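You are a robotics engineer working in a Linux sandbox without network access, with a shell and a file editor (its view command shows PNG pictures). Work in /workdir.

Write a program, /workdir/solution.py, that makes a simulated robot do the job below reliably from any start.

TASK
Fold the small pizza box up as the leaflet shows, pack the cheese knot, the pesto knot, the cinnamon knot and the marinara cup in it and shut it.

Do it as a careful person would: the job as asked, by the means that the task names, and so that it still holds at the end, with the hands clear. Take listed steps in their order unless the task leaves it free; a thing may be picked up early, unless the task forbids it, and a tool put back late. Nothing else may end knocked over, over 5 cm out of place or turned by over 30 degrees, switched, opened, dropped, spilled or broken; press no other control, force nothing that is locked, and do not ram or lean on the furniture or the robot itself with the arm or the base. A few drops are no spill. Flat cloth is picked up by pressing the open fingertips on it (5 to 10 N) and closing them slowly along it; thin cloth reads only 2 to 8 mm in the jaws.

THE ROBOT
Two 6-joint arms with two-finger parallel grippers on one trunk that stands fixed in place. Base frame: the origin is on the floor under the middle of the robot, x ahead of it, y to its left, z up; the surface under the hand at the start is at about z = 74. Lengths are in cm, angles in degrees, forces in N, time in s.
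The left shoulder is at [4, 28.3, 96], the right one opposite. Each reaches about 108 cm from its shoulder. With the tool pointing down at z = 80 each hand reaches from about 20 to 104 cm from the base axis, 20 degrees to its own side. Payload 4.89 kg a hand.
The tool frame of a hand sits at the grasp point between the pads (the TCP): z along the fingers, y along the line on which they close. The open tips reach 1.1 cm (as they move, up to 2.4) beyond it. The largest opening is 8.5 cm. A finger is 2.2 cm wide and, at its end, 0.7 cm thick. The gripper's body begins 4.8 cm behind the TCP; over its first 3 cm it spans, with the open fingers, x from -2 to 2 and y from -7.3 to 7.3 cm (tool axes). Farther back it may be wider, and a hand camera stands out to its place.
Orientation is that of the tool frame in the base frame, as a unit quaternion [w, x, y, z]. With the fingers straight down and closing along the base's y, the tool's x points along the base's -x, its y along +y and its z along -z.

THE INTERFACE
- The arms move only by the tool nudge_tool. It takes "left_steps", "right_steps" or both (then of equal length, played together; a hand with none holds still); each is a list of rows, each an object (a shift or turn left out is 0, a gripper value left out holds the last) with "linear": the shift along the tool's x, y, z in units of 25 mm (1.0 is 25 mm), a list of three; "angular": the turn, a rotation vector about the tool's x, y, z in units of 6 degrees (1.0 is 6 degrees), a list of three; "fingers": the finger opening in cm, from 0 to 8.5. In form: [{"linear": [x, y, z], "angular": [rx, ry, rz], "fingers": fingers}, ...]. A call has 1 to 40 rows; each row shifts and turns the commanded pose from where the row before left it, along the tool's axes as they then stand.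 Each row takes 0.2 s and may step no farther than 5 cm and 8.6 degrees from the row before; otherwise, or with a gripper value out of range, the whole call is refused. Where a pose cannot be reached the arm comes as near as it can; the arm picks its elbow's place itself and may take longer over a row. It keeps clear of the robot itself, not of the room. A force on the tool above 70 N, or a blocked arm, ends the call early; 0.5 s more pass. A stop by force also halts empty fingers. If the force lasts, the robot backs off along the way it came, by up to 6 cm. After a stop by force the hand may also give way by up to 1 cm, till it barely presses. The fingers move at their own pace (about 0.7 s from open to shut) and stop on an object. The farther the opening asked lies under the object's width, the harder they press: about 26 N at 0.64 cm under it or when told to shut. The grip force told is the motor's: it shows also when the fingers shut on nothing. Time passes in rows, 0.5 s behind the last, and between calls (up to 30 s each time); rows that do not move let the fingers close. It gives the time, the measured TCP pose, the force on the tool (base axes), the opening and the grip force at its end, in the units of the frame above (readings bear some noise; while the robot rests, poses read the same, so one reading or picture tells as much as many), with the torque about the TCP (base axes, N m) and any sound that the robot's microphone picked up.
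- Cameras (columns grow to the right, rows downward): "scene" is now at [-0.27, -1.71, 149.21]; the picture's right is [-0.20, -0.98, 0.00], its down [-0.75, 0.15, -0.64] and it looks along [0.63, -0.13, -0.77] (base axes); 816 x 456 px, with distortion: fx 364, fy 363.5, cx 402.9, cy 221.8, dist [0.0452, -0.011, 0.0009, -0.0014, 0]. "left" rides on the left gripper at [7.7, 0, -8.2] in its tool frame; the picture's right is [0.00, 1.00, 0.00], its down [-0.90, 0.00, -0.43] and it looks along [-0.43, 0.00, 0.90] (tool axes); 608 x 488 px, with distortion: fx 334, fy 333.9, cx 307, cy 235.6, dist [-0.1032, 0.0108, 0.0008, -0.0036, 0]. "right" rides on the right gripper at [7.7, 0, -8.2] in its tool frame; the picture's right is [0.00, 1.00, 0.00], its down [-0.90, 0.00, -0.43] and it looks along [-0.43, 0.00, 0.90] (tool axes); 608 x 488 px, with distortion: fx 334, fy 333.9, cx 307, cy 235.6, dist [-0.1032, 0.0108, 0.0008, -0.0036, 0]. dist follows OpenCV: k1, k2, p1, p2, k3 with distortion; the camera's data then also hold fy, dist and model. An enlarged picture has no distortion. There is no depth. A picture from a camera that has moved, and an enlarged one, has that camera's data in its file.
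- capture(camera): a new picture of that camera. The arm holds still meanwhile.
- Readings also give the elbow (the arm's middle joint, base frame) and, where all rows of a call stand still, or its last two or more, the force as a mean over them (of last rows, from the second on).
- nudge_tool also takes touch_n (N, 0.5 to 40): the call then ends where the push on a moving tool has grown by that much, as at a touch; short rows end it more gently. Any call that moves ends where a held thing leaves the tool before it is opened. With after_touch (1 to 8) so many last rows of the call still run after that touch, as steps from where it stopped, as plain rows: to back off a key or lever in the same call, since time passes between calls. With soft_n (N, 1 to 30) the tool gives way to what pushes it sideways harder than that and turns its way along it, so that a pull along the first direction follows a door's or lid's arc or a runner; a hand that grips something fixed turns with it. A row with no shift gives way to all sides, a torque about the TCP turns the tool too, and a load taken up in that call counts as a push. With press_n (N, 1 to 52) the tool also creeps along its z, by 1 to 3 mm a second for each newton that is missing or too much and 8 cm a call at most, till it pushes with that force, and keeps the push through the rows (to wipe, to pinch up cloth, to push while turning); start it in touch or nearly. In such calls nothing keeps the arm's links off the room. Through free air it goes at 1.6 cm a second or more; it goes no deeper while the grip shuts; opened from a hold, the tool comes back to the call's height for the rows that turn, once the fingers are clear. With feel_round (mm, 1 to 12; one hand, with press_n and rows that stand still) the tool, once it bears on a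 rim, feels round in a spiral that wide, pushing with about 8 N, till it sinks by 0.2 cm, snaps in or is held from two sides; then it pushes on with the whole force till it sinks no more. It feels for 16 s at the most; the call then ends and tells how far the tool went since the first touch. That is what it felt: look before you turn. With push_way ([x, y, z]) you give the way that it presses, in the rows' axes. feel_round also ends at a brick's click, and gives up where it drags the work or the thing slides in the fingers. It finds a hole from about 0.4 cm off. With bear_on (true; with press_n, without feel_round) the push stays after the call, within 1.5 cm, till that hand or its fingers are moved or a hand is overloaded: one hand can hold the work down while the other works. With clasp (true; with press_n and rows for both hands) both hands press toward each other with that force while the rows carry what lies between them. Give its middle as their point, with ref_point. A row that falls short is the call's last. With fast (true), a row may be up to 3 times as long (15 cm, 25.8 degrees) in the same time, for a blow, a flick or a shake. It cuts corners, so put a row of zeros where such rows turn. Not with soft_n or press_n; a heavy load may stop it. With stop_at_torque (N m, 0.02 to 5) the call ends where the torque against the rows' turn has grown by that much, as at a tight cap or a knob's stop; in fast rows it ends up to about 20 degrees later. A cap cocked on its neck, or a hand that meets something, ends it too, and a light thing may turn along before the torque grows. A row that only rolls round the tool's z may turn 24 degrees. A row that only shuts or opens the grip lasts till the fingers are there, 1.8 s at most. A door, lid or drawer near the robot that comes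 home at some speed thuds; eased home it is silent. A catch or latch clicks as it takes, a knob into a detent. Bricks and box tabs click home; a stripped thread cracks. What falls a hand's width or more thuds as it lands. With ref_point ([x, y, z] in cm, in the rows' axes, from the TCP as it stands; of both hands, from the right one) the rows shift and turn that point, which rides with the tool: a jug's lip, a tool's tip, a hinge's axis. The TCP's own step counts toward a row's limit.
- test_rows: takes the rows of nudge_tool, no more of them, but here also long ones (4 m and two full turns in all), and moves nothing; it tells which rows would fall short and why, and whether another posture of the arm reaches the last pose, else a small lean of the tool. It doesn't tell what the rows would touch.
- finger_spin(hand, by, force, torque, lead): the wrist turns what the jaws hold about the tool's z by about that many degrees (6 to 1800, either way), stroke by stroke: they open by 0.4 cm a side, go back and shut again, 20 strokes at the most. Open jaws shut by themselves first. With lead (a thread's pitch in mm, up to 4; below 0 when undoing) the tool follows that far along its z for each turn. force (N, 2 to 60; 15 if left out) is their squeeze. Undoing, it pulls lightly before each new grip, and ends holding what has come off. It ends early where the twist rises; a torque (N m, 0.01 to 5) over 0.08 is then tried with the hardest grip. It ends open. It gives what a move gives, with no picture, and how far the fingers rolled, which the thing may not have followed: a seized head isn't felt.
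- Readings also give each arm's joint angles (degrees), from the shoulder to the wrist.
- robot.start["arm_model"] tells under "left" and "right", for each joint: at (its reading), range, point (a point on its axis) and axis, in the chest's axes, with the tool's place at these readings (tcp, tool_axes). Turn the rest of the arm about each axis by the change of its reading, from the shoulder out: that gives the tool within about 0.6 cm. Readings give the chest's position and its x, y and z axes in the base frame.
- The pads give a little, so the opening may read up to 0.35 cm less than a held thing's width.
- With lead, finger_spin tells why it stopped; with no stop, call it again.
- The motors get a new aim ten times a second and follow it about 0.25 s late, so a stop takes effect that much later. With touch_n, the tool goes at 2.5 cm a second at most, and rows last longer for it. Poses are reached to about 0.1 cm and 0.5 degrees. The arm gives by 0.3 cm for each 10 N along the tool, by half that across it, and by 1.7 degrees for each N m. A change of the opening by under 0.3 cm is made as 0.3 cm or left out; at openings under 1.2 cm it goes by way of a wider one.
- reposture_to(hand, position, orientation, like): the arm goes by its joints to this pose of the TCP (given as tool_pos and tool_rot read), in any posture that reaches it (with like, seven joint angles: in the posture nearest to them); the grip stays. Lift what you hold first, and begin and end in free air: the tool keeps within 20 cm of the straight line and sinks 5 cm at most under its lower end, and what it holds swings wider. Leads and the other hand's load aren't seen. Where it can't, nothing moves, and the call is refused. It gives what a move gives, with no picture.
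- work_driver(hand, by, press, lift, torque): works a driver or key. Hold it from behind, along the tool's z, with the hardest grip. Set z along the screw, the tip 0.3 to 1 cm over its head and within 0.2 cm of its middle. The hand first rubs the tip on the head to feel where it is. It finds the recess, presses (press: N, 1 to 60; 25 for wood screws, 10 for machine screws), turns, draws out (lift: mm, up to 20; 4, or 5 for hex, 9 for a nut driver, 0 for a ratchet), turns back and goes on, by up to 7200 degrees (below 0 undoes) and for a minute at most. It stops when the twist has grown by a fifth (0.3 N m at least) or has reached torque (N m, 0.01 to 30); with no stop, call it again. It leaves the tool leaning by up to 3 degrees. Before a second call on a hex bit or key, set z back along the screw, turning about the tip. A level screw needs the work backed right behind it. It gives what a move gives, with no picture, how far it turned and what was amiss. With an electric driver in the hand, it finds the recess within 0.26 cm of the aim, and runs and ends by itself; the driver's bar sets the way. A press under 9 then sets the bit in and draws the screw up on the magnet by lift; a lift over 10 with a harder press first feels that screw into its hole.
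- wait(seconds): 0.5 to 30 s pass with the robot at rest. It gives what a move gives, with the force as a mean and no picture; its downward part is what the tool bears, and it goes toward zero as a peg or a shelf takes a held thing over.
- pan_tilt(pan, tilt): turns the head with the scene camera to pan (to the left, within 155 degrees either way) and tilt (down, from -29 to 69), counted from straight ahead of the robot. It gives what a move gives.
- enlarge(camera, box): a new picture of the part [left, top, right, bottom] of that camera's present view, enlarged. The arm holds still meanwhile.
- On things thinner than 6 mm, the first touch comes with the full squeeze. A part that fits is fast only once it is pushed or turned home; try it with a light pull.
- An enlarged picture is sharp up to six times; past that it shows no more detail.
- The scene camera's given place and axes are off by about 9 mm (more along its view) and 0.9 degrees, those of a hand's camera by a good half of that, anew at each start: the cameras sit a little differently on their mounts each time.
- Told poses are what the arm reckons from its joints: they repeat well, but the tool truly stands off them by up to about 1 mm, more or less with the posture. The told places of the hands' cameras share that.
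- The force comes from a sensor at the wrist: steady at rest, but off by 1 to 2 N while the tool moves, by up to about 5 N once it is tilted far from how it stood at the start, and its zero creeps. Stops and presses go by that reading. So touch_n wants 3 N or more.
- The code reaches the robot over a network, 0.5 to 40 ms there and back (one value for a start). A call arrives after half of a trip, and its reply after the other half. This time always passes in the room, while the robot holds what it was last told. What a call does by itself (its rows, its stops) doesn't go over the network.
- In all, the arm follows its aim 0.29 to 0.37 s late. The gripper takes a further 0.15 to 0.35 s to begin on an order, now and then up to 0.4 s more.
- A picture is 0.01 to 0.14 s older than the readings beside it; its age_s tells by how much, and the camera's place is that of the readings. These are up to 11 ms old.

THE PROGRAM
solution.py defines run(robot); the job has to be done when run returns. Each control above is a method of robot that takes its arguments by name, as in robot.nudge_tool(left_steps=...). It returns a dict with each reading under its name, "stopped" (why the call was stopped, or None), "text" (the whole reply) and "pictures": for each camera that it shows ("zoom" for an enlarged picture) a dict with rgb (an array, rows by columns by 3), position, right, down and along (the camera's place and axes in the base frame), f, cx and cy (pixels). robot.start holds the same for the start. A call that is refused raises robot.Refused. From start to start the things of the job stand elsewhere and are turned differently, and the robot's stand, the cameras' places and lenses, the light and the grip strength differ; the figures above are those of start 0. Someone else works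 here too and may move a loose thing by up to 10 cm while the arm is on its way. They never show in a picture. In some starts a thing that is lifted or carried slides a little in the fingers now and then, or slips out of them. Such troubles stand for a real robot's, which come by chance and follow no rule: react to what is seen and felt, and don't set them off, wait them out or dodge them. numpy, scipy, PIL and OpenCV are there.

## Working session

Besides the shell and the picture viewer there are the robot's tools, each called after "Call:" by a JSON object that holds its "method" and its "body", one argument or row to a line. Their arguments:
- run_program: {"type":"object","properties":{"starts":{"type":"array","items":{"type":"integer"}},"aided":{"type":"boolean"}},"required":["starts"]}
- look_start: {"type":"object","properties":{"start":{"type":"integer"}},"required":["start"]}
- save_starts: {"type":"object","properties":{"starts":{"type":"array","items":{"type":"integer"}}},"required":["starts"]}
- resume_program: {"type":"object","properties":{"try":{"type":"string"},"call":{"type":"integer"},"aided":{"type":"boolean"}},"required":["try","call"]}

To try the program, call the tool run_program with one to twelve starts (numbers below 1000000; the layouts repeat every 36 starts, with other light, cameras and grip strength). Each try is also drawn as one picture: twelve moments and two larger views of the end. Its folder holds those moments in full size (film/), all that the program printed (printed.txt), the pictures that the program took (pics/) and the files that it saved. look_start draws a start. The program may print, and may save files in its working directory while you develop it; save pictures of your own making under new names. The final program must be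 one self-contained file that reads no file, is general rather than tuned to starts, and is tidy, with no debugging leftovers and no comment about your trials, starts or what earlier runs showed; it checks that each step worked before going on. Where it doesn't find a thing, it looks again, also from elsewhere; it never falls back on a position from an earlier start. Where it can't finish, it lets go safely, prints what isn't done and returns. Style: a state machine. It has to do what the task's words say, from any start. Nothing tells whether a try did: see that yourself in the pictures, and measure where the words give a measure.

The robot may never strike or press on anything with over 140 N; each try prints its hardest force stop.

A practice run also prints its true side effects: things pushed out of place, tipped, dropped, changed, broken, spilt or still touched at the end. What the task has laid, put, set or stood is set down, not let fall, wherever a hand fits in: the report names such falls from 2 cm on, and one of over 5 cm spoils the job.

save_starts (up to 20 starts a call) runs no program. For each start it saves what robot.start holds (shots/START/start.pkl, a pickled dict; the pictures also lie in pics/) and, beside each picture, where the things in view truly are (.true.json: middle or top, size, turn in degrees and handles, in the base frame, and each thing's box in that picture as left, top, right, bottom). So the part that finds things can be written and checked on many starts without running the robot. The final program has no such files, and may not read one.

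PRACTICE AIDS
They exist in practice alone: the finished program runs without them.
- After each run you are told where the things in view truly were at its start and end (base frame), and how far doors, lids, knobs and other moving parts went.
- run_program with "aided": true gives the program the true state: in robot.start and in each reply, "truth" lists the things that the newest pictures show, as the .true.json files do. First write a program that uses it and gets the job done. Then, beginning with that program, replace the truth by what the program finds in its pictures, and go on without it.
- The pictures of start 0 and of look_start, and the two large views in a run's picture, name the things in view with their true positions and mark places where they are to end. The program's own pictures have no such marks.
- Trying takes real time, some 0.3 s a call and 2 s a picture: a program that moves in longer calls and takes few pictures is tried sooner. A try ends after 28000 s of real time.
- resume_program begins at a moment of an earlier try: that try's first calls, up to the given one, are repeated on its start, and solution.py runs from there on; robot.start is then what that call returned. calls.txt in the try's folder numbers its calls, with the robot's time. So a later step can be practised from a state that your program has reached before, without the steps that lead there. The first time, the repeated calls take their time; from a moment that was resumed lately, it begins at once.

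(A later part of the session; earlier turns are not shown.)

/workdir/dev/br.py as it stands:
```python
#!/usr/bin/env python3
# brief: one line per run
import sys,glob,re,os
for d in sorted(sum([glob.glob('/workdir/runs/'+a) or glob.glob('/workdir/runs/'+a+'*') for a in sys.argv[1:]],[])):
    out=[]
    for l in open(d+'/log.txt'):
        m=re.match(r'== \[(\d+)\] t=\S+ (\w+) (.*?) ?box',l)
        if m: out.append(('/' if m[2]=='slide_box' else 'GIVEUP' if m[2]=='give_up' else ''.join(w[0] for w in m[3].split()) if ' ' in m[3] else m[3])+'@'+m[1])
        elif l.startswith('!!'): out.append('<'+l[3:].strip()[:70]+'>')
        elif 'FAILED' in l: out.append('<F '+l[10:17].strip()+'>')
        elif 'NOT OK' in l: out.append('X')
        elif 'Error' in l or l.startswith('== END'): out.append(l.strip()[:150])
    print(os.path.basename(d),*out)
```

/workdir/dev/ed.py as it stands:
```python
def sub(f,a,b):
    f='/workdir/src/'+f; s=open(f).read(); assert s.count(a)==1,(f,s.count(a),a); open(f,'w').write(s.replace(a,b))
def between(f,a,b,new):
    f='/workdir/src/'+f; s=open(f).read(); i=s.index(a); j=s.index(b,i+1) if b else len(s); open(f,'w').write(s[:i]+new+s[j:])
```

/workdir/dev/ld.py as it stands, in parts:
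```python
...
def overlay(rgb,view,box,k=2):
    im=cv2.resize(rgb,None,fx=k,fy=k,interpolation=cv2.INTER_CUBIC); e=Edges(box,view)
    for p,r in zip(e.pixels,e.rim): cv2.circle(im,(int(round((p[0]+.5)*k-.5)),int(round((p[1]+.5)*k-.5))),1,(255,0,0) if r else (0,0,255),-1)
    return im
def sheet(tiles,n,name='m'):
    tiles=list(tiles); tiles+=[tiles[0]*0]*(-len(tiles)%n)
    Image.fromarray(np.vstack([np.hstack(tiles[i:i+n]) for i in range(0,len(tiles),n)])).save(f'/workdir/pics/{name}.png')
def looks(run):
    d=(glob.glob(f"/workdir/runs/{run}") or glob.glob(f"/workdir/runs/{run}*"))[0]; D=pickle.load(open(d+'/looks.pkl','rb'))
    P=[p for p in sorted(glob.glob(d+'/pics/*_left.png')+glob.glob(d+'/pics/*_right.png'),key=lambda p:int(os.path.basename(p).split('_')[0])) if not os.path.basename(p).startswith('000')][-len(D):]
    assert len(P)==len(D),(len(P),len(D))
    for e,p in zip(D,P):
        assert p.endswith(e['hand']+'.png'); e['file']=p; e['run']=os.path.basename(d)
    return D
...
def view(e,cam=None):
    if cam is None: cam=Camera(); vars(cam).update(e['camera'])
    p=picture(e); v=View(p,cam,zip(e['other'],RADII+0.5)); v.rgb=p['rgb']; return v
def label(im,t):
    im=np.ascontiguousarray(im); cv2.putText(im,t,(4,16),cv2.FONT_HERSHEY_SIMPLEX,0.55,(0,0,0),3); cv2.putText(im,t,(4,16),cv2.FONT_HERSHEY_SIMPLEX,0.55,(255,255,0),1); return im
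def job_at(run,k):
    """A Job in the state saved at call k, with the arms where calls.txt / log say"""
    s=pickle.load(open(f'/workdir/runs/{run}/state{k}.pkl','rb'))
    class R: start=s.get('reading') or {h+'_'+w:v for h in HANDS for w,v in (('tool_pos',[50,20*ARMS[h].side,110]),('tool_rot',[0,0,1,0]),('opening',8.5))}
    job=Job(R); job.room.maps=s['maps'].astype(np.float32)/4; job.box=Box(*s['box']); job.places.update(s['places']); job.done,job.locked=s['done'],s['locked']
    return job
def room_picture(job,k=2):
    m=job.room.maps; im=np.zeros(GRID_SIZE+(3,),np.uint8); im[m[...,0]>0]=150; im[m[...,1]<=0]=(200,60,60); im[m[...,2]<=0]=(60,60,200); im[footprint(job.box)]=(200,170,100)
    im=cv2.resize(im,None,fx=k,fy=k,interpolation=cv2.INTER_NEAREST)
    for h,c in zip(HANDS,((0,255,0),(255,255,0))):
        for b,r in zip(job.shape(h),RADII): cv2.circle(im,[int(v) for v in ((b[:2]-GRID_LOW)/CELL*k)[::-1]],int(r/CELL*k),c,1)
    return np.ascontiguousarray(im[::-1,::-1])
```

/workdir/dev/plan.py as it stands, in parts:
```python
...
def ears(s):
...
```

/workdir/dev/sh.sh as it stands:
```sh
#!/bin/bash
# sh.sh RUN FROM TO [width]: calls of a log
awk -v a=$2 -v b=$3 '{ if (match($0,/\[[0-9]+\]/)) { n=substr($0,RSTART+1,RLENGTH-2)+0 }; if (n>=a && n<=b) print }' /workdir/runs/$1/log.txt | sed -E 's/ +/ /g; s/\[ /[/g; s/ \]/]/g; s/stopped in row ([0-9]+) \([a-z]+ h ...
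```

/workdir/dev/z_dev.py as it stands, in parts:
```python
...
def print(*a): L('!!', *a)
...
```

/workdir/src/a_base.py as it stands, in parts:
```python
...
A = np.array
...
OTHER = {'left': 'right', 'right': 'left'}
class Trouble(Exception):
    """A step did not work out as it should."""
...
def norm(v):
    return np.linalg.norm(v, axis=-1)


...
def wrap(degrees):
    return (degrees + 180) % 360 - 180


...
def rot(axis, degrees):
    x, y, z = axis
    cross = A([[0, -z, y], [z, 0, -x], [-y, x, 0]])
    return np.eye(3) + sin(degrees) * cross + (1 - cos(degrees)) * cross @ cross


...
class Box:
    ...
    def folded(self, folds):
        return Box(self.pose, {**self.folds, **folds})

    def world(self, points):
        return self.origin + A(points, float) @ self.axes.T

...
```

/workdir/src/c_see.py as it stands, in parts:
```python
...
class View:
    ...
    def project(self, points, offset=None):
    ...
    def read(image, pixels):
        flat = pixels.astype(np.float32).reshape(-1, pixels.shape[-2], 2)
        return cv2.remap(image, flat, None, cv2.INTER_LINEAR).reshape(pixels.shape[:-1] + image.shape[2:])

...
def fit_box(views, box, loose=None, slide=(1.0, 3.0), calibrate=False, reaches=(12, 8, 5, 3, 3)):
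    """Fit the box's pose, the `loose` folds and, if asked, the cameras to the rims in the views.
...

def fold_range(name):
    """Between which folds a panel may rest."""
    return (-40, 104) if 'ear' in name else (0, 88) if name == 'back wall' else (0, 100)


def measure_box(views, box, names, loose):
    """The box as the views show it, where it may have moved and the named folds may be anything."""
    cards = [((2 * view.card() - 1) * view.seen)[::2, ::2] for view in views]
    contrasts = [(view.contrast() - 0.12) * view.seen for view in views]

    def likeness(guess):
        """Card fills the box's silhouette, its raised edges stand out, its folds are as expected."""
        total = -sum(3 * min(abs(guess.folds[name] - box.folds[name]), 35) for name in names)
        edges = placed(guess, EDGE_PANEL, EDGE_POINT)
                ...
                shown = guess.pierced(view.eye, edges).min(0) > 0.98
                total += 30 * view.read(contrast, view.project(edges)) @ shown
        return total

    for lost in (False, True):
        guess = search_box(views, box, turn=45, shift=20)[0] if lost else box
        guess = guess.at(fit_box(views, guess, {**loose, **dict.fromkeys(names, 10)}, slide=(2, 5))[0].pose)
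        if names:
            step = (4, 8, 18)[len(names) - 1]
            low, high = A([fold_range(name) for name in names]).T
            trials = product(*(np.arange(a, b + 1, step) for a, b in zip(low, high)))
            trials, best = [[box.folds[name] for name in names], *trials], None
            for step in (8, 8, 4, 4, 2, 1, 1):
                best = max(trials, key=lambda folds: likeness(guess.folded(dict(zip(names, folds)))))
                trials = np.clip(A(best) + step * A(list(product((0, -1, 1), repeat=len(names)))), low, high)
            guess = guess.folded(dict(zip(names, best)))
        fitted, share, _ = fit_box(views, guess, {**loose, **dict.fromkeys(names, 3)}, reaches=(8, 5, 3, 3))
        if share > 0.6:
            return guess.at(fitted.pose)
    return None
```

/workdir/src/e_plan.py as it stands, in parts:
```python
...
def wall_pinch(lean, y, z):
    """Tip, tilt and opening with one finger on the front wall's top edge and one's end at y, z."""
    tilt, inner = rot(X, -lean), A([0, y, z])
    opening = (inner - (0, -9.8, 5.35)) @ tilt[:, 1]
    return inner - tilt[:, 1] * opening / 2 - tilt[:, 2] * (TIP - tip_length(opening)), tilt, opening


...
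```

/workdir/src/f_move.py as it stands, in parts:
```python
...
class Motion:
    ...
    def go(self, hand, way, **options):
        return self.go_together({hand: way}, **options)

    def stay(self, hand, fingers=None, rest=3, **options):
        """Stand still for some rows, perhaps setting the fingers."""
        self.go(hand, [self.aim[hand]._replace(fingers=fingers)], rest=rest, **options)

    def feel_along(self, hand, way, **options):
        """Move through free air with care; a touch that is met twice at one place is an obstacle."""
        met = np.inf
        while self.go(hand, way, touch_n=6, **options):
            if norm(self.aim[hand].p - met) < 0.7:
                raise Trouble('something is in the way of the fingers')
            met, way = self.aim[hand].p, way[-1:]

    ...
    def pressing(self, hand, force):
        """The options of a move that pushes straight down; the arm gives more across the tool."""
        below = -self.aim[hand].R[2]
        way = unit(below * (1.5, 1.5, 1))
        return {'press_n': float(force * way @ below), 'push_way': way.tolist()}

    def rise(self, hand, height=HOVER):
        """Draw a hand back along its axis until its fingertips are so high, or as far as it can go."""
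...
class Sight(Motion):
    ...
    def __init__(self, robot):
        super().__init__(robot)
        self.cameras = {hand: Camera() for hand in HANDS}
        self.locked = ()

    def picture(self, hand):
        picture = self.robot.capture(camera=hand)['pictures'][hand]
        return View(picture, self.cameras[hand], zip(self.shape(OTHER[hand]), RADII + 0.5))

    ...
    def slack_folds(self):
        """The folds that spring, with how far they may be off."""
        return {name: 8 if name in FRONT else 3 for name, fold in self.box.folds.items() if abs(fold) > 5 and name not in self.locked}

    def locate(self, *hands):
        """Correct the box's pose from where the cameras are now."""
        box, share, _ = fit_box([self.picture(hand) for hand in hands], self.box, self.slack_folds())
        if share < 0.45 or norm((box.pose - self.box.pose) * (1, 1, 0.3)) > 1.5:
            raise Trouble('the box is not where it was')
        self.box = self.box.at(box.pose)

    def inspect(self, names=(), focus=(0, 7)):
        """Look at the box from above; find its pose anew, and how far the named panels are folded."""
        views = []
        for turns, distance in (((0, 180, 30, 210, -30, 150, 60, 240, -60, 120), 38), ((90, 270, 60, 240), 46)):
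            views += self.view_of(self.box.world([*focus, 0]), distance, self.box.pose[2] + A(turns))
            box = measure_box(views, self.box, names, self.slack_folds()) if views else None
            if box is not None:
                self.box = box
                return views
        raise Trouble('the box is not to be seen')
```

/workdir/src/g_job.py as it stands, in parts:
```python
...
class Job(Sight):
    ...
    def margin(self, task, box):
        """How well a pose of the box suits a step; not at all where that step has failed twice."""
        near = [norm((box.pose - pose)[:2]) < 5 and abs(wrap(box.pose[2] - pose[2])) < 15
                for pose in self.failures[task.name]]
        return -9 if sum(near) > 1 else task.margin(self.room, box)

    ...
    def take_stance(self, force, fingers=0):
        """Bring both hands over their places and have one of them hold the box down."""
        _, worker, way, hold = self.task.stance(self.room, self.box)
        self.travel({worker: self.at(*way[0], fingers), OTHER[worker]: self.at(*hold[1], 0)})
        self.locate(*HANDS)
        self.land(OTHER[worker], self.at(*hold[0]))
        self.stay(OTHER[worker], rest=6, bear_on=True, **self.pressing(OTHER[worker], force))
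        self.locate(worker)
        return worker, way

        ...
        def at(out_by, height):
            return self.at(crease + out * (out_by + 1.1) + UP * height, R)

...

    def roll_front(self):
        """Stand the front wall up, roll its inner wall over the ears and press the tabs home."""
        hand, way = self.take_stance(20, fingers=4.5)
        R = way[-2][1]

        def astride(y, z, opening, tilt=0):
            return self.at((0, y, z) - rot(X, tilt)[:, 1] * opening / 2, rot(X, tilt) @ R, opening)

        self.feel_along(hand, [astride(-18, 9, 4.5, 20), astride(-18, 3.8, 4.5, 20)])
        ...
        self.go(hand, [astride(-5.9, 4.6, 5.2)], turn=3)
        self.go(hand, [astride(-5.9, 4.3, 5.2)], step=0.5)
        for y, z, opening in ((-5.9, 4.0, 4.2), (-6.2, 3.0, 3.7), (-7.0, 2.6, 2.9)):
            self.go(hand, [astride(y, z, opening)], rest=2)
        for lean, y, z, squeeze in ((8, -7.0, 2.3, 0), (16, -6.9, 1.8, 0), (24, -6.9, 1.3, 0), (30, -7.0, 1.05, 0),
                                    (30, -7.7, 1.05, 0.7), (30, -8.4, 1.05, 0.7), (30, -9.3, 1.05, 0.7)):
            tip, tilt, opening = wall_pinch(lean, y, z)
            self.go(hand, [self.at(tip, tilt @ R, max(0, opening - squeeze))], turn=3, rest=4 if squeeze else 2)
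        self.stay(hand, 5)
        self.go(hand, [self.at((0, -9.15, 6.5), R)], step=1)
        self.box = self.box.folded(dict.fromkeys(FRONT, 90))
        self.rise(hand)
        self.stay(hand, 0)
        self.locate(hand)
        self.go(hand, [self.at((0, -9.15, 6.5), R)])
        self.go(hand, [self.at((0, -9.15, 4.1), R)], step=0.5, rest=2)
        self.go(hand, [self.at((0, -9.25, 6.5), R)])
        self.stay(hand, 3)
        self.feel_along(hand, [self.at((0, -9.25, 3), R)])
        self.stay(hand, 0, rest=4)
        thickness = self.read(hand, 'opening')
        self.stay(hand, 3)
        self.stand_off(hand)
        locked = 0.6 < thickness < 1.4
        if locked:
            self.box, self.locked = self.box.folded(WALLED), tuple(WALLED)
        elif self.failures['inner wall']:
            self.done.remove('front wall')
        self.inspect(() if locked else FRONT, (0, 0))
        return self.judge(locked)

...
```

```bash
cd /workdir; grep -h -B1 -A0 "judge front wall" runs/04[3-6]_start*/log.txt | grep inspect | cut -c1-120; cat dev/tm.py; cat > dev/t3.py <<'EOF'
exec(open('/workdir/dev/ld.py').read())
tiles=[]
for run in ('046_start8','046_start18','046_start1'):
    e=[e for e in looks(run) if e['tag'] and e['tag'][0]=='inspect' and e['tag'][1]==FRONT][0]
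    v=view(e); t=Box(*e['truth']); b=measure_box([v],Box(*e['prior']),FRONT,{})
    c=v.project(t.world([[0,-8,3]]))[0].astype(int)
    def crop(im): return cv2.copyMakeBorder(im,300,300,300,300,0)[c[1]*2+70:c[1]*2+530,c[0]*2+70:c[0]*2+530]
    tiles.append([label(crop(overlay(v.rgb,v,x)),run[4:]+str([round(x.folds[n]) for n in FRONT])) for x in (t,b)])
sheet([t[0] for t in tiles]+[t[1] for t in tiles],3)
EOF
python3 dev/t3.py
```

```text
 ~ [29] inspect err [-0.19  0.03 -0.36] FW 49/50 WT 72/56 IW 16/33
 ~ [201] inspect err [ 0.1  -0.3  -0.07] FW 56/48 WT 70/53 IW 17/20
 ~ [214] inspect err [ 0.04  0.23 -0.4 ] FW 39/48 WT 77/53 IW 39/17
 ~ [199] inspect err [ 0.03  0.   -0.07] FW 38/46 WT 87/46 IW 33/23
 ~ [206] inspect err [-0.1  -0.21  0.34] FW 54/48 WT 56/50 IW 88/21
 ~ [182] inspect err [ 0.02 -0.23 -0.39] FW 52/48 WT 89/54 IW 39/20
 ~ [258] inspect err [ 0.02 -0.21  0.51] FW 53/46 WT 52/47 IW 3/18
 ~ [201] inspect err [ 0.03 -0.05  0.32] FW 0/0 WT 0/12 IW 27/0
 ~ [218] inspect err [ 0.05 -0.05  0.24] FW 50/47 WT 63/50 IW 4/11
 ~ [237] inspect err [-0.06  0.12 -0.46] FW 44/48 WT 75/52 IW 33/21
 ~ [214] inspect err [-0.07 -0.03  0.16] FW 40/38 WT 50/42 IW 0/16
 ~ [184] inspect err [-0.03 -0.26  0.03] FW 72/48 WT 14/54 IW 19/23
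 ~ [207] inspect err [-0.07 -0.01  0.2 ] FW 51/46 WT 20/49 IW 37/13
# test measure_box on recorded inspects: tm.py RUN... [wrong=1] [only=name]
exec(open('/workdir/dev/ld.py').read())
import multiprocessing as mp
opt=dict(a.split('=') for a in sys.argv[1:] if '=' in a)
def short(n): return ''.join(w[0] for w in n.split()).upper() if ' ' in n else n.upper()
def one(run):
    D=looks(run); G={}
    for e in D:
        if e['tag'] and e['tag'][0]=='inspect' and e['truth']: G.setdefault(e['tag'][2],[]).append(e)
    out=[]
    for k,E in G.items():
        e=E[0]; names=tuple(e['tag'][1]); t=Box(*e['truth']); b=Box(*e['prior'])
        if 'only' in opt and e['task'] not in opt['only'].split(','): continue
        if not names and 'all' not in opt: continue
        if 'wrong' in opt:
            if names==LID: b=b.folded(dict(zip(LID,(90,90) if t.folds['lid']<45 else (30,0))))
            elif names==FRONT: b=b.folded(dict.fromkeys(FRONT,90))
            elif names: b=b.folded({names[0]:0 if t.folds[names[0]]>45 else 90})
        loose={n:3 for n,f in b.folds.items() if abs(f)>5 and n not in e['locked']}
        t0=time.process_time(); g=measure_box([view(e)],b,names,loose); dt=time.process_time()-t0
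        if g is None: out.append(f'[{k}] {e["task"]} NONE'); continue
        err=np.r_[t.local(g.origin)[:2],wrap(g.pose[2]-t.pose[2])]
        out.append(f"{' '.join(f'{short(n)} {g.folds[n]:.0f}/{t.folds[n]:.0f}' for n in names)} ({norm(err[:2]):.1f},{err[2]:.1f})")
    return run+': '+' | '.join(out)
runs=[os.path.basename(d) for a in sys.argv[1:] if '=' not in a for d in sorted(glob.glob('/workdir/runs/'+a) or glob.glob('/workdir/runs/'+a+'*'))]
with mp.Pool(2) as P:
    for r in P.imap(one,runs): print(r,flush=True)
```

View /workdir/pics/m.png

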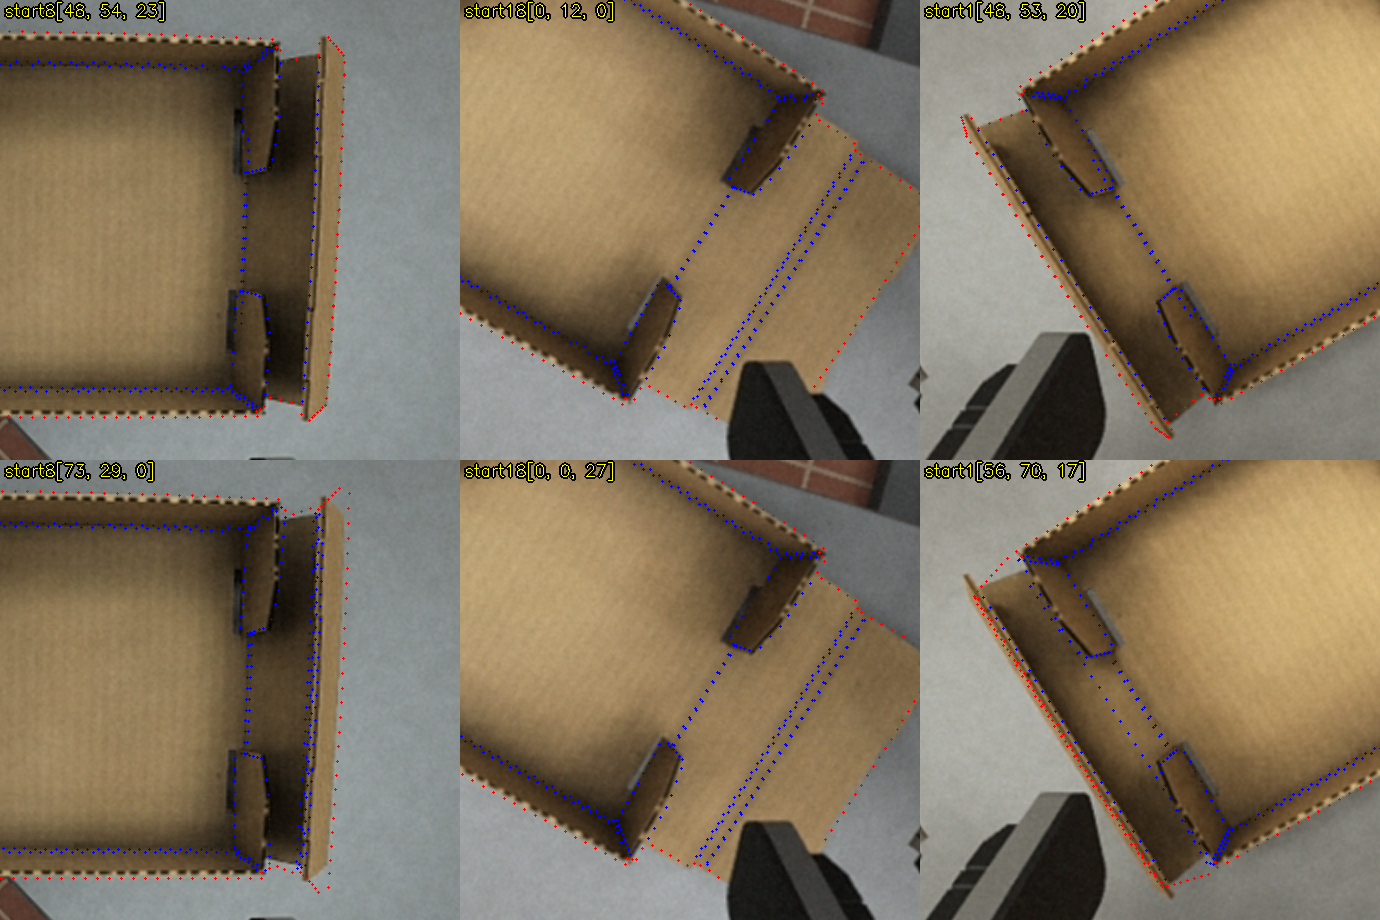

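```bash
cd /workdir; python3 - <<'EOF'
exec(open('dev/ed.py').read())
between('c_see.py','def fold_range(name):','def measure_box','''def fold_range(name):
    """Between which folds a panel may rest as long as nothing locks it."""
    tops = {'front wall': 54, 'wall top': 60, 'inner wall': 54, 'back wall': 88}
    return (-40, 104) if 'ear' in name else (0, tops.get(name, 100))


''')
sub('c_see.py',"step = (4, 8, 18)[len(names) - 1]","step = (4, 8, 12)[len(names) - 1]")
sub('c_see.py',"trials, best = [[box.folds[name] for name in names], *trials], None","trials, best = [[box.folds[name] for name in names], [90] * len(names), *trials], None")
sub('c_see.py',"trials = np.clip(A(best) + step * A(list(product((0, -1, 1), repeat=len(names)))), low, high)",
"trials = [best, *np.clip(best + step * A(list(product((0, -1, 1), repeat=len(names)))), low, high)]")
sub('f_move.py',"        self.locked = ()\n","        self.locked, self.doubted = (), None\n")
between('f_move.py','    def locate(self, *hands):','    def inspect(','''    def locate(self, *hands):
        """Correct the box's pose from where the cameras are now.

        A doubt ends the step, unless the same pose was doubted before and has been inspected since.
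        """
        box, share, _ = fit_box([self.picture(hand) for hand in hands], self.box, self.slack_folds())
        if share > 0.45 and self.box.is_near(box.pose, 1.5):
            self.box = self.box.at(box.pose)
        elif self.doubted is None or not self.box.is_near(self.doubted, 0.7):
            self.doubted = self.box.pose
            raise Trouble('the box is not where it was')

''')
sub('a_base.py',"    def world(self, points):","""    def is_near(self, pose, within):
        return norm(np.r_[(self.pose - pose)[:2], wrap(self.pose[2] - pose[2]) * 0.3]) < within

    def world(self, points):""")
sub('g_job.py',"""        near = [norm((box.pose - pose)[:2]) < 5 and abs(wrap(box.pose[2] - pose[2])) < 15
                for pose in self.failures[task.name]]
        return -9 if sum(near) > 1 else task.margin(self.room, box)""","""        failed = sum(box.is_near(pose, 5) for pose in self.failures[task.name])
        return -9 if failed > 1 else task.margin(self.room, box)""")
sub('g_job.py',"""**self.pressing(OTHER[worker], force))
        self.locate(worker)
""","""**self.pressing(OTHER[worker], force))
""")
between('g_job.py','    def roll_front(self):','        self.stay(hand, 5)\n','''    def roll_over(self, hand, R):
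        """Stand the front wall up with one finger, then pinch its inner wall down behind the ears."""
        def astride(y, z, opening, tilt=0):
            return self.at((0, y, z) - rot(X, tilt)[:, 1] * opening / 2, rot(X, tilt) @ R, opening)

        self.feel_along(hand, [astride(-18, 9, 4.5, 20), astride(-18, 3.8, 4.5, 20)])
        self.go(hand, [astride(y, z, 4.5, 20) for y, z in ((-13.5, 3.8), (-10.5, 5.3), (-9, 5.7), (-5.8, 5.5))],
                step=0.6)
        self.go(hand, [astride(-5.9, 4.6, 5.2)], turn=3)
        self.go(hand, [astride(-5.9, 4.3, 5.2)], step=0.5)
        for y, z, opening in ((-5.9, 4.0, 4.2), (-6.2, 3.0, 3.7), (-7.0, 2.6, 2.9)):
            self.go(hand, [astride(y, z, opening)], rest=2)
        for lean, y, z, squeeze in ((8, -7.0, 2.3, 0), (16, -6.9, 1.8, 0), (24, -6.9, 1.3, 0), (30, -7.0, 1.05, 0),
                                    (30, -7.7, 1.05, 0.7), (30, -8.4, 1.05, 0.7), (30, -9.3, 1.05, 0.7)):
            tip, tilt, opening = wall_pinch(lean, y, z)
            self.go(hand, [self.at(tip, tilt @ R, max(0, opening - squeeze))], turn=3, rest=4 if squeeze else 2)
''')
sub('g_job.py',"""        self.box = self.box.folded(dict.fromkeys(FRONT, 90))
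        self.rise(hand)
        self.stay(hand, 0)
        self.locate(hand)
        self.go(hand, [self.at((0, -9.15, 6.5), R)])
""","""        self.box = self.box.folded(dict.fromkeys(FRONT, 90))

    def roll_front(self):
        \"\"\"Roll the front wall over the ears, press its tabs home and gauge its thickness.\"\"\"
        hand, way = self.take_stance(20, fingers=4.5)
        R = way[-2][1]
        if self.box.folds['front wall'] < 80:
            self.roll_over(hand, R)
        self.go(hand, [self.at((0, -9.15, HOVER), R)])
        self.stay(hand, 0)
        self.locate(hand)
        self.feel_along(hand, [self.at((0, -9.15, 6.5), R)])
""")
EOF
sed -n '/def roll_over/,/def swing(/p' src/g_job.py; OMP_NUM_THREADS=1 python3 dev/tm.py 044 046 'only=front wall'; OMP_NUM_THREADS=1 python3 dev/tm.py 046 'only=front wall' wrong=1 | cut -c1-100
```

```text
    def roll_over(self, hand, R):
        """Stand the front wall up with one finger, then pinch its inner wall down behind the ears."""
        def astride(y, z, opening, tilt=0):
            return self.at((0, y, z) - rot(X, tilt)[:, 1] * opening / 2, rot(X, tilt) @ R, opening)

        self.feel_along(hand, [astride(-18, 9, 4.5, 20), astride(-18, 3.8, 4.5, 20)])
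        self.go(hand, [astride(y, z, 4.5, 20) for y, z in ((-13.5, 3.8), (-10.5, 5.3), (-9, 5.7), (-5.8, 5.5))],
                step=0.6)
        self.go(hand, [astride(-5.9, 4.6, 5.2)], turn=3)
        self.go(hand, [astride(-5.9, 4.3, 5.2)], step=0.5)
        for y, z, opening in ((-5.9, 4.0, 4.2), (-6.2, 3.0, 3.7), (-7.0, 2.6, 2.9)):
            self.go(hand, [astride(y, z, opening)], rest=2)
        for lean, y, z, squeeze in ((8, -7.0, 2.3, 0), (16, -6.9, 1.8, 0), (24, -6.9, 1.3, 0), (30, -7.0, 1.05, 0),
                                    (30, -7.7, 1.05, 0.7), (30, -8.4, 1.05, 0.7), (30, -9.3, 1.05, 0.7)):
            tip, tilt, opening = wall_pinch(lean, y, z)
            self.go(hand, [self.at(tip, tilt @ R, max(0, opening - squeeze))], turn=3, rest=4 if squeeze else 2)
        self.stay(hand, 5)
        self.go(hand, [self.at((0, -9.15, 6.5), R)], step=1)
        self.box = self.box.folded(dict.fromkeys(FRONT, 90))

    def roll_front(self):
        """Roll the front wall over the ears, press its tabs home and gauge its thickness."""
        hand, way = self.take_stance(20, fingers=4.5)
        R = way[-2][1]
        if self.box.folds['front wall'] < 80:
            self.roll_over(hand, R)
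        self.go(hand, [self.at((0, -9.15, HOVER), R)])
        self.stay(hand, 0)
        self.locate(hand)
        self.feel_along(hand, [self.at((0, -9.15, 6.5), R)])
        self.go(hand, [self.at((0, -9.15, 4.1), R)], step=0.5, rest=2)
        self.go(hand, [self.at((0, -9.25, 6.5), R)])
        self.stay(hand, 3)
        self.feel_along(hand, [self.at((0, -9.25, 3), R)])
        self.stay(hand, 0, rest=4)
        thickness = self.read(hand, 'opening')
        self.stay(hand, 3)
        self.stand_off(hand)
        locked = 0.6 < thickness < 1.4
        if locked:
            self.box, self.locked = self.box.folded(WALLED), tuple(WALLED)
        elif self.failures['inner wall']:
            self.done.remove('front wall')
        self.inspect(() if locked else FRONT, (0, 0))
        return self.judge(locked)

    def swing(self):
044_start0: 
044_start13: 
044_start2: 
044_start29: 
044_start30: 
044_start4: 
046_start1: FW 54/48 WT 50/53 IW 11/20 (0.2,-0.1)
046_start10: FW 46/48 WT 54/53 IW 17/17 (0.2,-0.4)
046_start11: FW 43/46 WT 47/46 IW 30/23 (0.1,-0.1)
046_start14: FW 54/48 WT 54/50 IW 5/21 (0.2,0.4)
046_start15: FW 52/48 WT 39/54 IW 29/20 (0.1,-0.4)
046_start16: FW 52/46 WT 55/47 IW 1/18 (0.2,0.5)
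046_start17: 
046_start18: FW 0/0 WT 0/12 IW 27/0 (0.1,0.3) | FW 51/47 WT 59/50 IW 7/11 (0.1,0.3)
046_start5: FW 48/48 WT 60/52 IW 9/21 (0.1,-0.5)
046_start6: FW 52/48 WT 60/54 IW 8/22 (0.2,0.1) | FW 40/38 WT 35/42 IW 17/16 (0.1,0.2)
046_start8: FW 49/48 WT 59/54 IW 22/23 (0.2,0.0) | FW 72/48 WT 14/54 IW 19/23 (0.2,0.1) | FW 58/48 WT 59/54 IW 92/22 (0.1,0.2) | FW 61/48 WT 54/54 IW 100/22 (0.1,0.3) | FW 62/48 WT 54/54 IW 100/22 (0.1,-0.0) | FW 61/48 WT 53/54 IW 100/22 (0.1,0.0) | FW 51/47 WT 59/54 IW 11/22 (0.1,0.3)
046_start9: FW 49/46 WT 33/49 IW 26/13 (0.1,0.2)
046_start1: FW 54/48 WT 59/53 IW 0/20 (0.1,-0.0)
046_start10: FW 54/48 WT 22/53 IW 41/17 (0.2,-0.4)
046_start11: FW 45/46 WT 33/46 IW 43/23 (0.1,-0.1)
046_start14: FW 54/48 WT 54/50 IW 5/21 (0.2,0.4)
046_start15: FW 51/48 WT 45/54 IW 23/20 (0.1,-0.4)
046_start16: FW 52/46 WT 55/47 IW 1/18 (0.2,0.5)
046_start17: 
046_start18: FW 0/0 WT 4/12 IW 20/0 (0.1,0.3) | FW 51/47 WT 60/50 IW 5/11 (0.1,0.3)
046_start5: FW 54/48 WT 34/52 IW 29/21 (0.1,-0.5)
046_start6: FW 51/48 WT 60/54 IW 9/22 (0.1,0.1) | FW 41/38 WT 19/42 IW 33/16 (0.1,0.2)
046_start8: FW 49/48 WT 59/54 IW 22/23 (0.2,0.0) | FW 49/48 WT 60/54 IW 45/23 (0.2,0.1) | FW 54/48 W
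046_start9: FW 50/46 WT 30/49 IW 27/13 (0.1,0.2)
```

```bash
cd /workdir; python3 dev/br.py 046_start9 | cut -c1-900; dev/sh.sh 046_start9 324 345 200; python3 dev/br.py 046_start5 | cut -c1-1200;  dev/sh.sh 046_start5 60 100 170
```

```text
046_start9 ls@21 /@48 rs@58 rbe@84 /@103 rfe@116 lfe@134 lbe@152 /@170 fw@181 /@206 /@218 iw@227 rw@267 flap@292 /@317 lw@326 <fold panel: stopped in row 6 (right hand): the force on the tool passe> lw@342 /@366 lift@377 raise@395 ck@411 pk@434 ck@456 mc@474 shut@489 == END t=1214.9 calls 512 cpu 24 [ 46.8 -50.1 166. ] FW=89 WT=88 IW=92 LID=92 FLAP=88 LS=90 LW=92 LFE=90 LBE=92
 [324] r n4 tip [-9.22 0.04 3.09] F [-1.0 -0.94 -0.9] op 3.0 gf 0.1 | [51.6 -71.6 4.] FW=90 WT=88 IW=92 RS=90 RBE=92 LS=90 LFE=90 LBE=92
 [325] r n5 tip [-9.23 0.06 12.13] F [-0.3 -1.18 -0.5] op 3.0 gf 0.0 | [51.6 -71.6 4.] FW=90 WT=88 IW=92 RS=90 RBE=92 LS=90 LFE=90 LBE=92
 [326] r n13 tip [-4.18 6.95 25.61] F [-0.1 -0.99 -0.7] op 8.52 gf 0.1 | [51.6 -71.6 4.] FW=90 WT=88 IW=92 RS=90 RBE=92 LS=90 LFE=90 LBE=92
 ~ [327] inspect err [0.14 -0.09 -0.07] 
== [326] fold_panel left wing box [51.75 -71.68 -356.07]
 [328] r n25 tip [-15.12 25.51 12.03] F [-0.5 -0.56 -0.1] | [51.6 -71.6 4.] FLAP=69 RS=90 RW=93 RBE=92 LS=90 LBE=92
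 [329] l n13 tip [3.23 33.13 12.24] F [-0.1 -0.29 0.9] | [51.6 -71.6 4.] FLAP=69 RW=93 RBE=92 LS=90 LBE=92
 ~ [331] locate err [0.11 -0.24 -0.41] 
 [332] l n4 tip [2.97 29.02 1.86] F [0.2 -0.12 1.2] | [51.6 -71.6 4.] FLAP=69 RW=93 RBE=92 LS=90 LBE=92
 [333] l n8 tip [2.98 29.02 0.64] F [0.1 -0.71 2.] TOUCH7 | [51.6 -71.7 4.] FLAP=69 RW=93 RBE=92 LS=90 LBE=92
 [334] l n7 tip [3. 29.02 0.56] F [-6.2 0.99 46.6] | [51.6 -71.7 4.] FLAP=69 RW=93 RBE=92 LS=90 LBE=92
 ~ [335] locate err [0.12 -0.19 -0.36] 
 [336] r n5 tip [-14.96 25.51 0.63] F [-0.8 -0.75 0.1] | [51.6 -71.7 4.] FLAP=69 RW=93 RBE=92 LS=90 LBE=92
 [337] r n3 tip [-14.96 25.5 0.62] F [-0.9 -0.94 0.3] | [51.6 -71.7 4.] FLAP=69 RW=93 RBE=92 LS=90 LBE=92
 [338] r n2 tip [-14.61 25.48 0.04] F [-1.1 -0.83 0.2] | [51.6 -71.7 4.] FLAP=69 RW=93 RBE=92 LS=90 LBE=92
 [339] r n6 tip [-13.77 25.46 0.05] F [-3.0 -0.11 -0.3] LIMIT6right | [52.4 -71.5 4.] FLAP=69 RW=93 RBE=92 LS=90 LBE=92
!! fold panel: LIMIT6right 
 [340] r n6 tip [-13.42 25.48 12.] F [-0.8 -0.75 -0.4] | [52.5 -71.6 4.] FLAP=69 RW=93 RBE=92 LS=90 LBE=92
 [341] l n6 tip [3.22 33.66 12.08] F [0.0 -0.11 0.7] | [52.5 -71.6 5.] FLAP=69 RW=93 RBE=92 LS=90 LBE=92
 [342] r n8 tip [4.09 7.03 25.61] F [-1.4 -1.41 -0.4] op 8.52 gf 0.1 | [52.5 -71.6 5.] FLAP=69 RS=90 RW=93 RBE=92 LBE=92
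 ~ [343] inspect err [0.13 -0.03 -0.25] LW 0/0
== [342] fold_panel left wing box [52.63 -71.62 -355.25]
 [344] r n8 tip [-15.03 25.63 12.06] F [-0.9 -1.1 0.] | [52.5 -71.6 5.] FLAP=69 RW=93 RBE=92 LS=90 LBE=92
 [345] l n3 tip [3.02 31.98 11.97] F [0.2 0.38 0.3] | [52.5 -71.6 5.] FLAP=69 RW=93 RBE=92 LS=90 LBE=92
046_start5 rs@24 /@51 ls@60 <fold panel: stopped in row 6 (left hand): the force on the tool passed> ls@77 <fold panel: stopped in row 3 (left hand): the force on the tool passed> /@99 ls@110 lbe@135 rfe@154 rbe@173 lfe@192 fw@211 iw@236 flap@276 /@301 lw@312 rw@336 lift@362 raise@381 /@398 ck@409 pk@430 ck@453 /@472 <slide box: there is no place for the next step> /@475 <slide box: there is no place for the next step> /@477 <slide box: there is no place for the next step> /@479 <slide box: there is no place for the next step> /@481 <slide box: there is no place for the next step> /@483 <slide box: there is no place for the next step> /@485 <slide box: there is no place for the next step> /@487 <slide box: there is no place for the next step> /@489 <slide box: there is no place for the next step> /@491 <slide box: there is no place for the next step> /@493 <slide box: there is no place for the next step> /@495 <slide box: there is no place for the next step> /@497 <slide box: there is no place for the next step> /@499 <slide box: there is no place for the next step> /@501 <slide box: there is no place for the next step> <Not done: marinara cup, shut> == END t=1288.3 calls 502 cpu 2
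 [60] r n13 tip [-4.26 6.96 25.46] F [0.4 -0.24 0.2] op 8.51 gf 0.1 | [66.8 -14.5 -175.] RS=90 RFE=-36 RBE=-36
 ~ [61] inspect err [-0.04 -0.1 -0.22] 
== [60] fold_panel left side box [66.83 -14.4 184.78]
 [62] l n11 tip [5.95 -5.1 11.92] F [-0.3 -0.37 0.2] | [66.8 -14.5 -175.] RS=90 RFE=-36 RBE=-36
 [63] r n6 tip [-16.24 -0.01 12.1] F [-0.3 -0.07 0.1] | [66.8 -14.5 -175.] RS=90 RFE=-36 RBE=-36
 ~ [65] locate err [-0.03 -0.13 -0.26] 
 [66] l n4 tip [2.52 -3.01 1.97] F [-0.5 -0.16 0.1] | [66.8 -14.5 -175.] RS=90 RFE=-36 RBE=-36
 [67] l n8 tip [2.43 -3.01 0.72] F [-0.1 -0.29 0.7] TOUCH7 | [66.8 -14.5 -175.] RS=90 RFE=-36 RBE=-36
 [68] l n7 tip [2.44 -3.01 0.65] F [1.2 -6.43 49.1] | [66.8 -14.5 -175.] RS=90 RFE=-36 RBE=-36
 ~ [69] locate err [0. -0.05 -0.19] 
 [70] r n5 tip [-16.24 0.06 0.6] F [-0.1 -0.29 0.8] | [66.8 -14.5 -175.] RS=90 RFE=-36 RBE=-36
 [71] r n3 tip [-16.25 0.04 0.59] F [-0.3 -0.17 0.8] | [66.8 -14.5 -175.] RS=90 RFE=-36 RBE=-36
 [72] r n2 tip [-15.91 -0.02 0.1] F [-0.3 -0.07 0.5] | [66.8 -14.5 -175.] RS=90 RFE=-36 RBE=-36
 [73] r n6 tip [-15.14 0.14 0.3] F [0.4 -0.54 -0.1] LIMIT6left | [66.5 -14.6 -176.] RS=90 RFE=-36 RBE=-36
!! fold panel: LIMIT6left 
 [74] r n6 tip [-14.77 0.13 12.35] F [0.0 -0.11 -0.4] | [66.5 -14.6 -176.] RS=90 RFE=-36 RBE=-36
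 [75] l n6 tip [6.39 -5.26 12.09] F [-0.1 0.32 -0.4] | [66.5 -14.6 -176.] RS=90 RFE=-36 RBE=-36
 [76] r n6 tip [-4.17 7.04 25.6] F [0.4 -0.74 0.5] op 8.47 gf 0.0 | [66.5 -14.6 -176.] RS=90 RFE=-36 RBE=-36
 [77] l n5 tip [6.35 -5.22 26.05] F [0.0 -0.21 -0.5] | [66.5 -14.6 -176.] RS=90 RFE=-36 RBE=-36
 ~ [78] inspect err [-0.05 -0.09 -0.14] LS 0/1
== [77] fold_panel left side box [66.54 -14.51 183.86]
 [79] r n6 tip [-16.21 -0.08 11.94] F [0.0 -0.11 -0.1] | [66.5 -14.6 -176.] RS=90 RFE=-36
 [80] l n5 tip [6.03 -5.12 12.06] F [-0.0 -0.2 -0.2] | [66.5 -14.6 -176.] RS=90 RFE=-36 RBE=-36
 ~ [82] locate err [-0.04 -0.13 -0.13] 
 [83] l n4 tip [2.54 -2.94 1.85] F [0.1 -0.11 0.1] | [66.5 -14.6 -176.] RS=90 RFE=-36 RBE=-36
 [84] l n8 tip [2.55 -2.94 0.71] F [-0.2 0.22 0.8] TOUCH6 | [66.5 -14.6 -176.] RS=90 RFE=-36 RBE=-36
 [85] l n7 tip [2.56 -2.95 0.66] F [1.0 -5.18 47.7] | [66.5 -14.6 -176.] RS=90 RFE=-36 RBE=-36
 ~ [86] locate err [-0.06 -0.05 -0.1] 
 [87] r n4 tip [-16.25 0.06 0.7] F [-0.1 -0.59 0.7] | [66.5 -14.6 -176.] RS=90 RFE=-36 RBE=-36
 [88] r n3 tip [-16.28 0.04 0.68] F [0.0 -0.61 0.7] | [66.5 -14.6 -176.] RS=90 RFE=-36 RBE=-36
 [89] r n2 tip [-15.78 -0.01 -0.01] F [0.1 -0.41 0.3] | [66.5 -14.6 -176.] RS=90 RFE=-36 RBE=-36
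 [90] r n6 tip [-15.07 0.18 0.31] F [-22. 2.2 0.6] | [66.3 -14.6 -177.] RS=90 RFE=-36 RBE=-36 LS=4
 [91] r n3 tip [-14.93 0.25 0.39] F [-25.2 2.3 -0.4] | [66.2 -14.7 -177.] RS=90 RFE=-36 RBE=-36 LS=5
 [92] r n12 tip [-14.22 0.25 3.26] F [-15.7 4.18 6.2] | [66.2 -14.7 -177.] RS=90 RFE=-36 RBE=-36 LS=40
 [93] r n5 tip [-16.03 -0.03 0.12] F [0.0 -0.61 0.3] | [66.2 -14.7 -177.] RS=90 RFE=-36 RBE=-36 LS=15
 [94] r n3 tip [-15.1 0.02 0.47] F [-14.9 -0.28 3.] | [66.2 -14.7 -177.] RS=90 RFE=-36 RBE=-36 LS=20
 [95] r n40 tip [-15.12 0.26 0.4] F [0.3 0.18 -0.2] LIMIT3left | [66.1 -14.8 -178.] RS=90 RFE=-36 RBE=-36 LS=17
!! fold panel: LIMIT3left 
 [96] r n6 tip [-14.97 0.19 12.52] F [-0.0 -0.1 -0.2] | [66.1 -14.8 -178.] RS=90 RFE=-36 RBE=-36 LS=17
 [97] l n6 tip [6.14 -5.26 12.09] F [0.0 0.5 -0.7] | [66.1 -14.8 -178.] RS=90 RFE=-36 RBE=-36 LS=17
 [98] r n6 tip [-4.14 6.99 25.62] F [0.2 -0.42 0.5] op 8.47 gf 0.1 | [66.1 -14.8 -178.] RS=90 RFE=-36 RBE=-36 LS=17
 [99] l n5 tip [6.09 -5.22 26.1] F [0.4 0.37 -0.4] | [66.1 -14.8 -178.] RS=90 RFE=-36 RBE=-36 LS=17
 ~ [100] inspect err [-0.04 -0.11 0.07] LS 9/17
== [99] slide_box box [66.14 -14.69 182.07]
```

```bash
cd /workdir; cat > dev/t4.py <<'EOF'
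exec(open('/workdir/dev/ld.py').read())
fs=sorted(glob.glob('/workdir/runs/046_start9/film/*.png')); ims=[A(Image.open(f).convert('RGB')) for f in fs]
print(ims[0].shape,[os.path.basename(f) for f in fs])
job=job_at('046_start9',21); rp=room_picture(job,2)
Image.fromarray(rp).save('/workdir/pics/r.png')
sheet([label(cv2.resize(im,(612,342),interpolation=cv2.INTER_AREA),os.path.basename(f)) for im,f in list(zip(ims,fs))[0:12:2][:5]+[(ims[-1],fs[-1])]],2)
EOF
python3 dev/t4.py; grep "^==" runs/046_start9/log.txt | cut -c1-90 | head -24
```

```text
(400, 640, 3) ['00_0s.png', '01_46s.png', '02_93s.png', '03_119s.png', '04_178s.png', '05_270s.png', '06_386s.png', '07_545s.png', '08_754s.png', '09_885s.png', '10_1038s.png', '11_1215s.png']
== [21] t=37.3 fold_panel left side box [  36.59  -57.77 -177.76]
== [48] t=99.8 slide_box  box [  36.32  -57.08 -179.06]
== [58] t=124.3 fold_panel right side box [  42.41  -60.26 -168.88]
== [84] t=182.6 fold_ear right back ear box [  42.67  -59.35 -167.01]
== [103] t=223.1 slide_box  box [  42.88  -59.24 -166.27]
== [116] t=273.2 fold_ear right front ear box [  43.21  -74.81 -366.33]
== [134] t=317.3 fold_ear left front ear box [  42.64  -74.71 -367.39]
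== [152] t=355.6 fold_ear left back ear box [  42.82  -74.59 -366.85]
== [170] t=394.1 slide_box  box [  42.89  -74.41 -366.67]
== [181] t=438.4 crease_front front wall box [  36.69  -54.14 -176.33]
== [206] t=493.2 slide_box  box [  36.87  -54.39 -175.8 ]
== [218] t=535.8 slide_box  box [  57.71 -108.7  -315.99]
== [227] t=563.3 roll_front inner wall box [  39.79  -75.23 -355.97]
== [267] t=642.9 fold_panel right wing box [  39.67  -75.11 -356.28]
== [292] t=704.8 fold_panel flap box [  39.47  -74.39 -356.7 ]
== [317] t=761.0 slide_box  box [  39.67  -74.9  -356.6 ]
== [326] t=782.4 fold_panel left wing box [  51.75  -71.68 -356.07]
== [342] t=819.1 fold_panel left wing box [  52.63  -71.62 -355.25]
== [366] t=873.3 slide_box  box [  53.14  -71.09 -354.35]
== [377] t=911.4 lift_lid lift box [  46.88  -50.9  -194.33]
== [395] t=950.5 raise_lid raise box [  46.8   -50.67 -193.98]
== [411] t=996.6 pack cheese knot box [  46.77  -50.54 -193.77]
== [434] t=1043.1 pack pesto knot box [  46.68  -50.38 -193.73]
== [456] t=1085.6 pack cinnamon knot box [  46.73  -50.4  -193.86]
```

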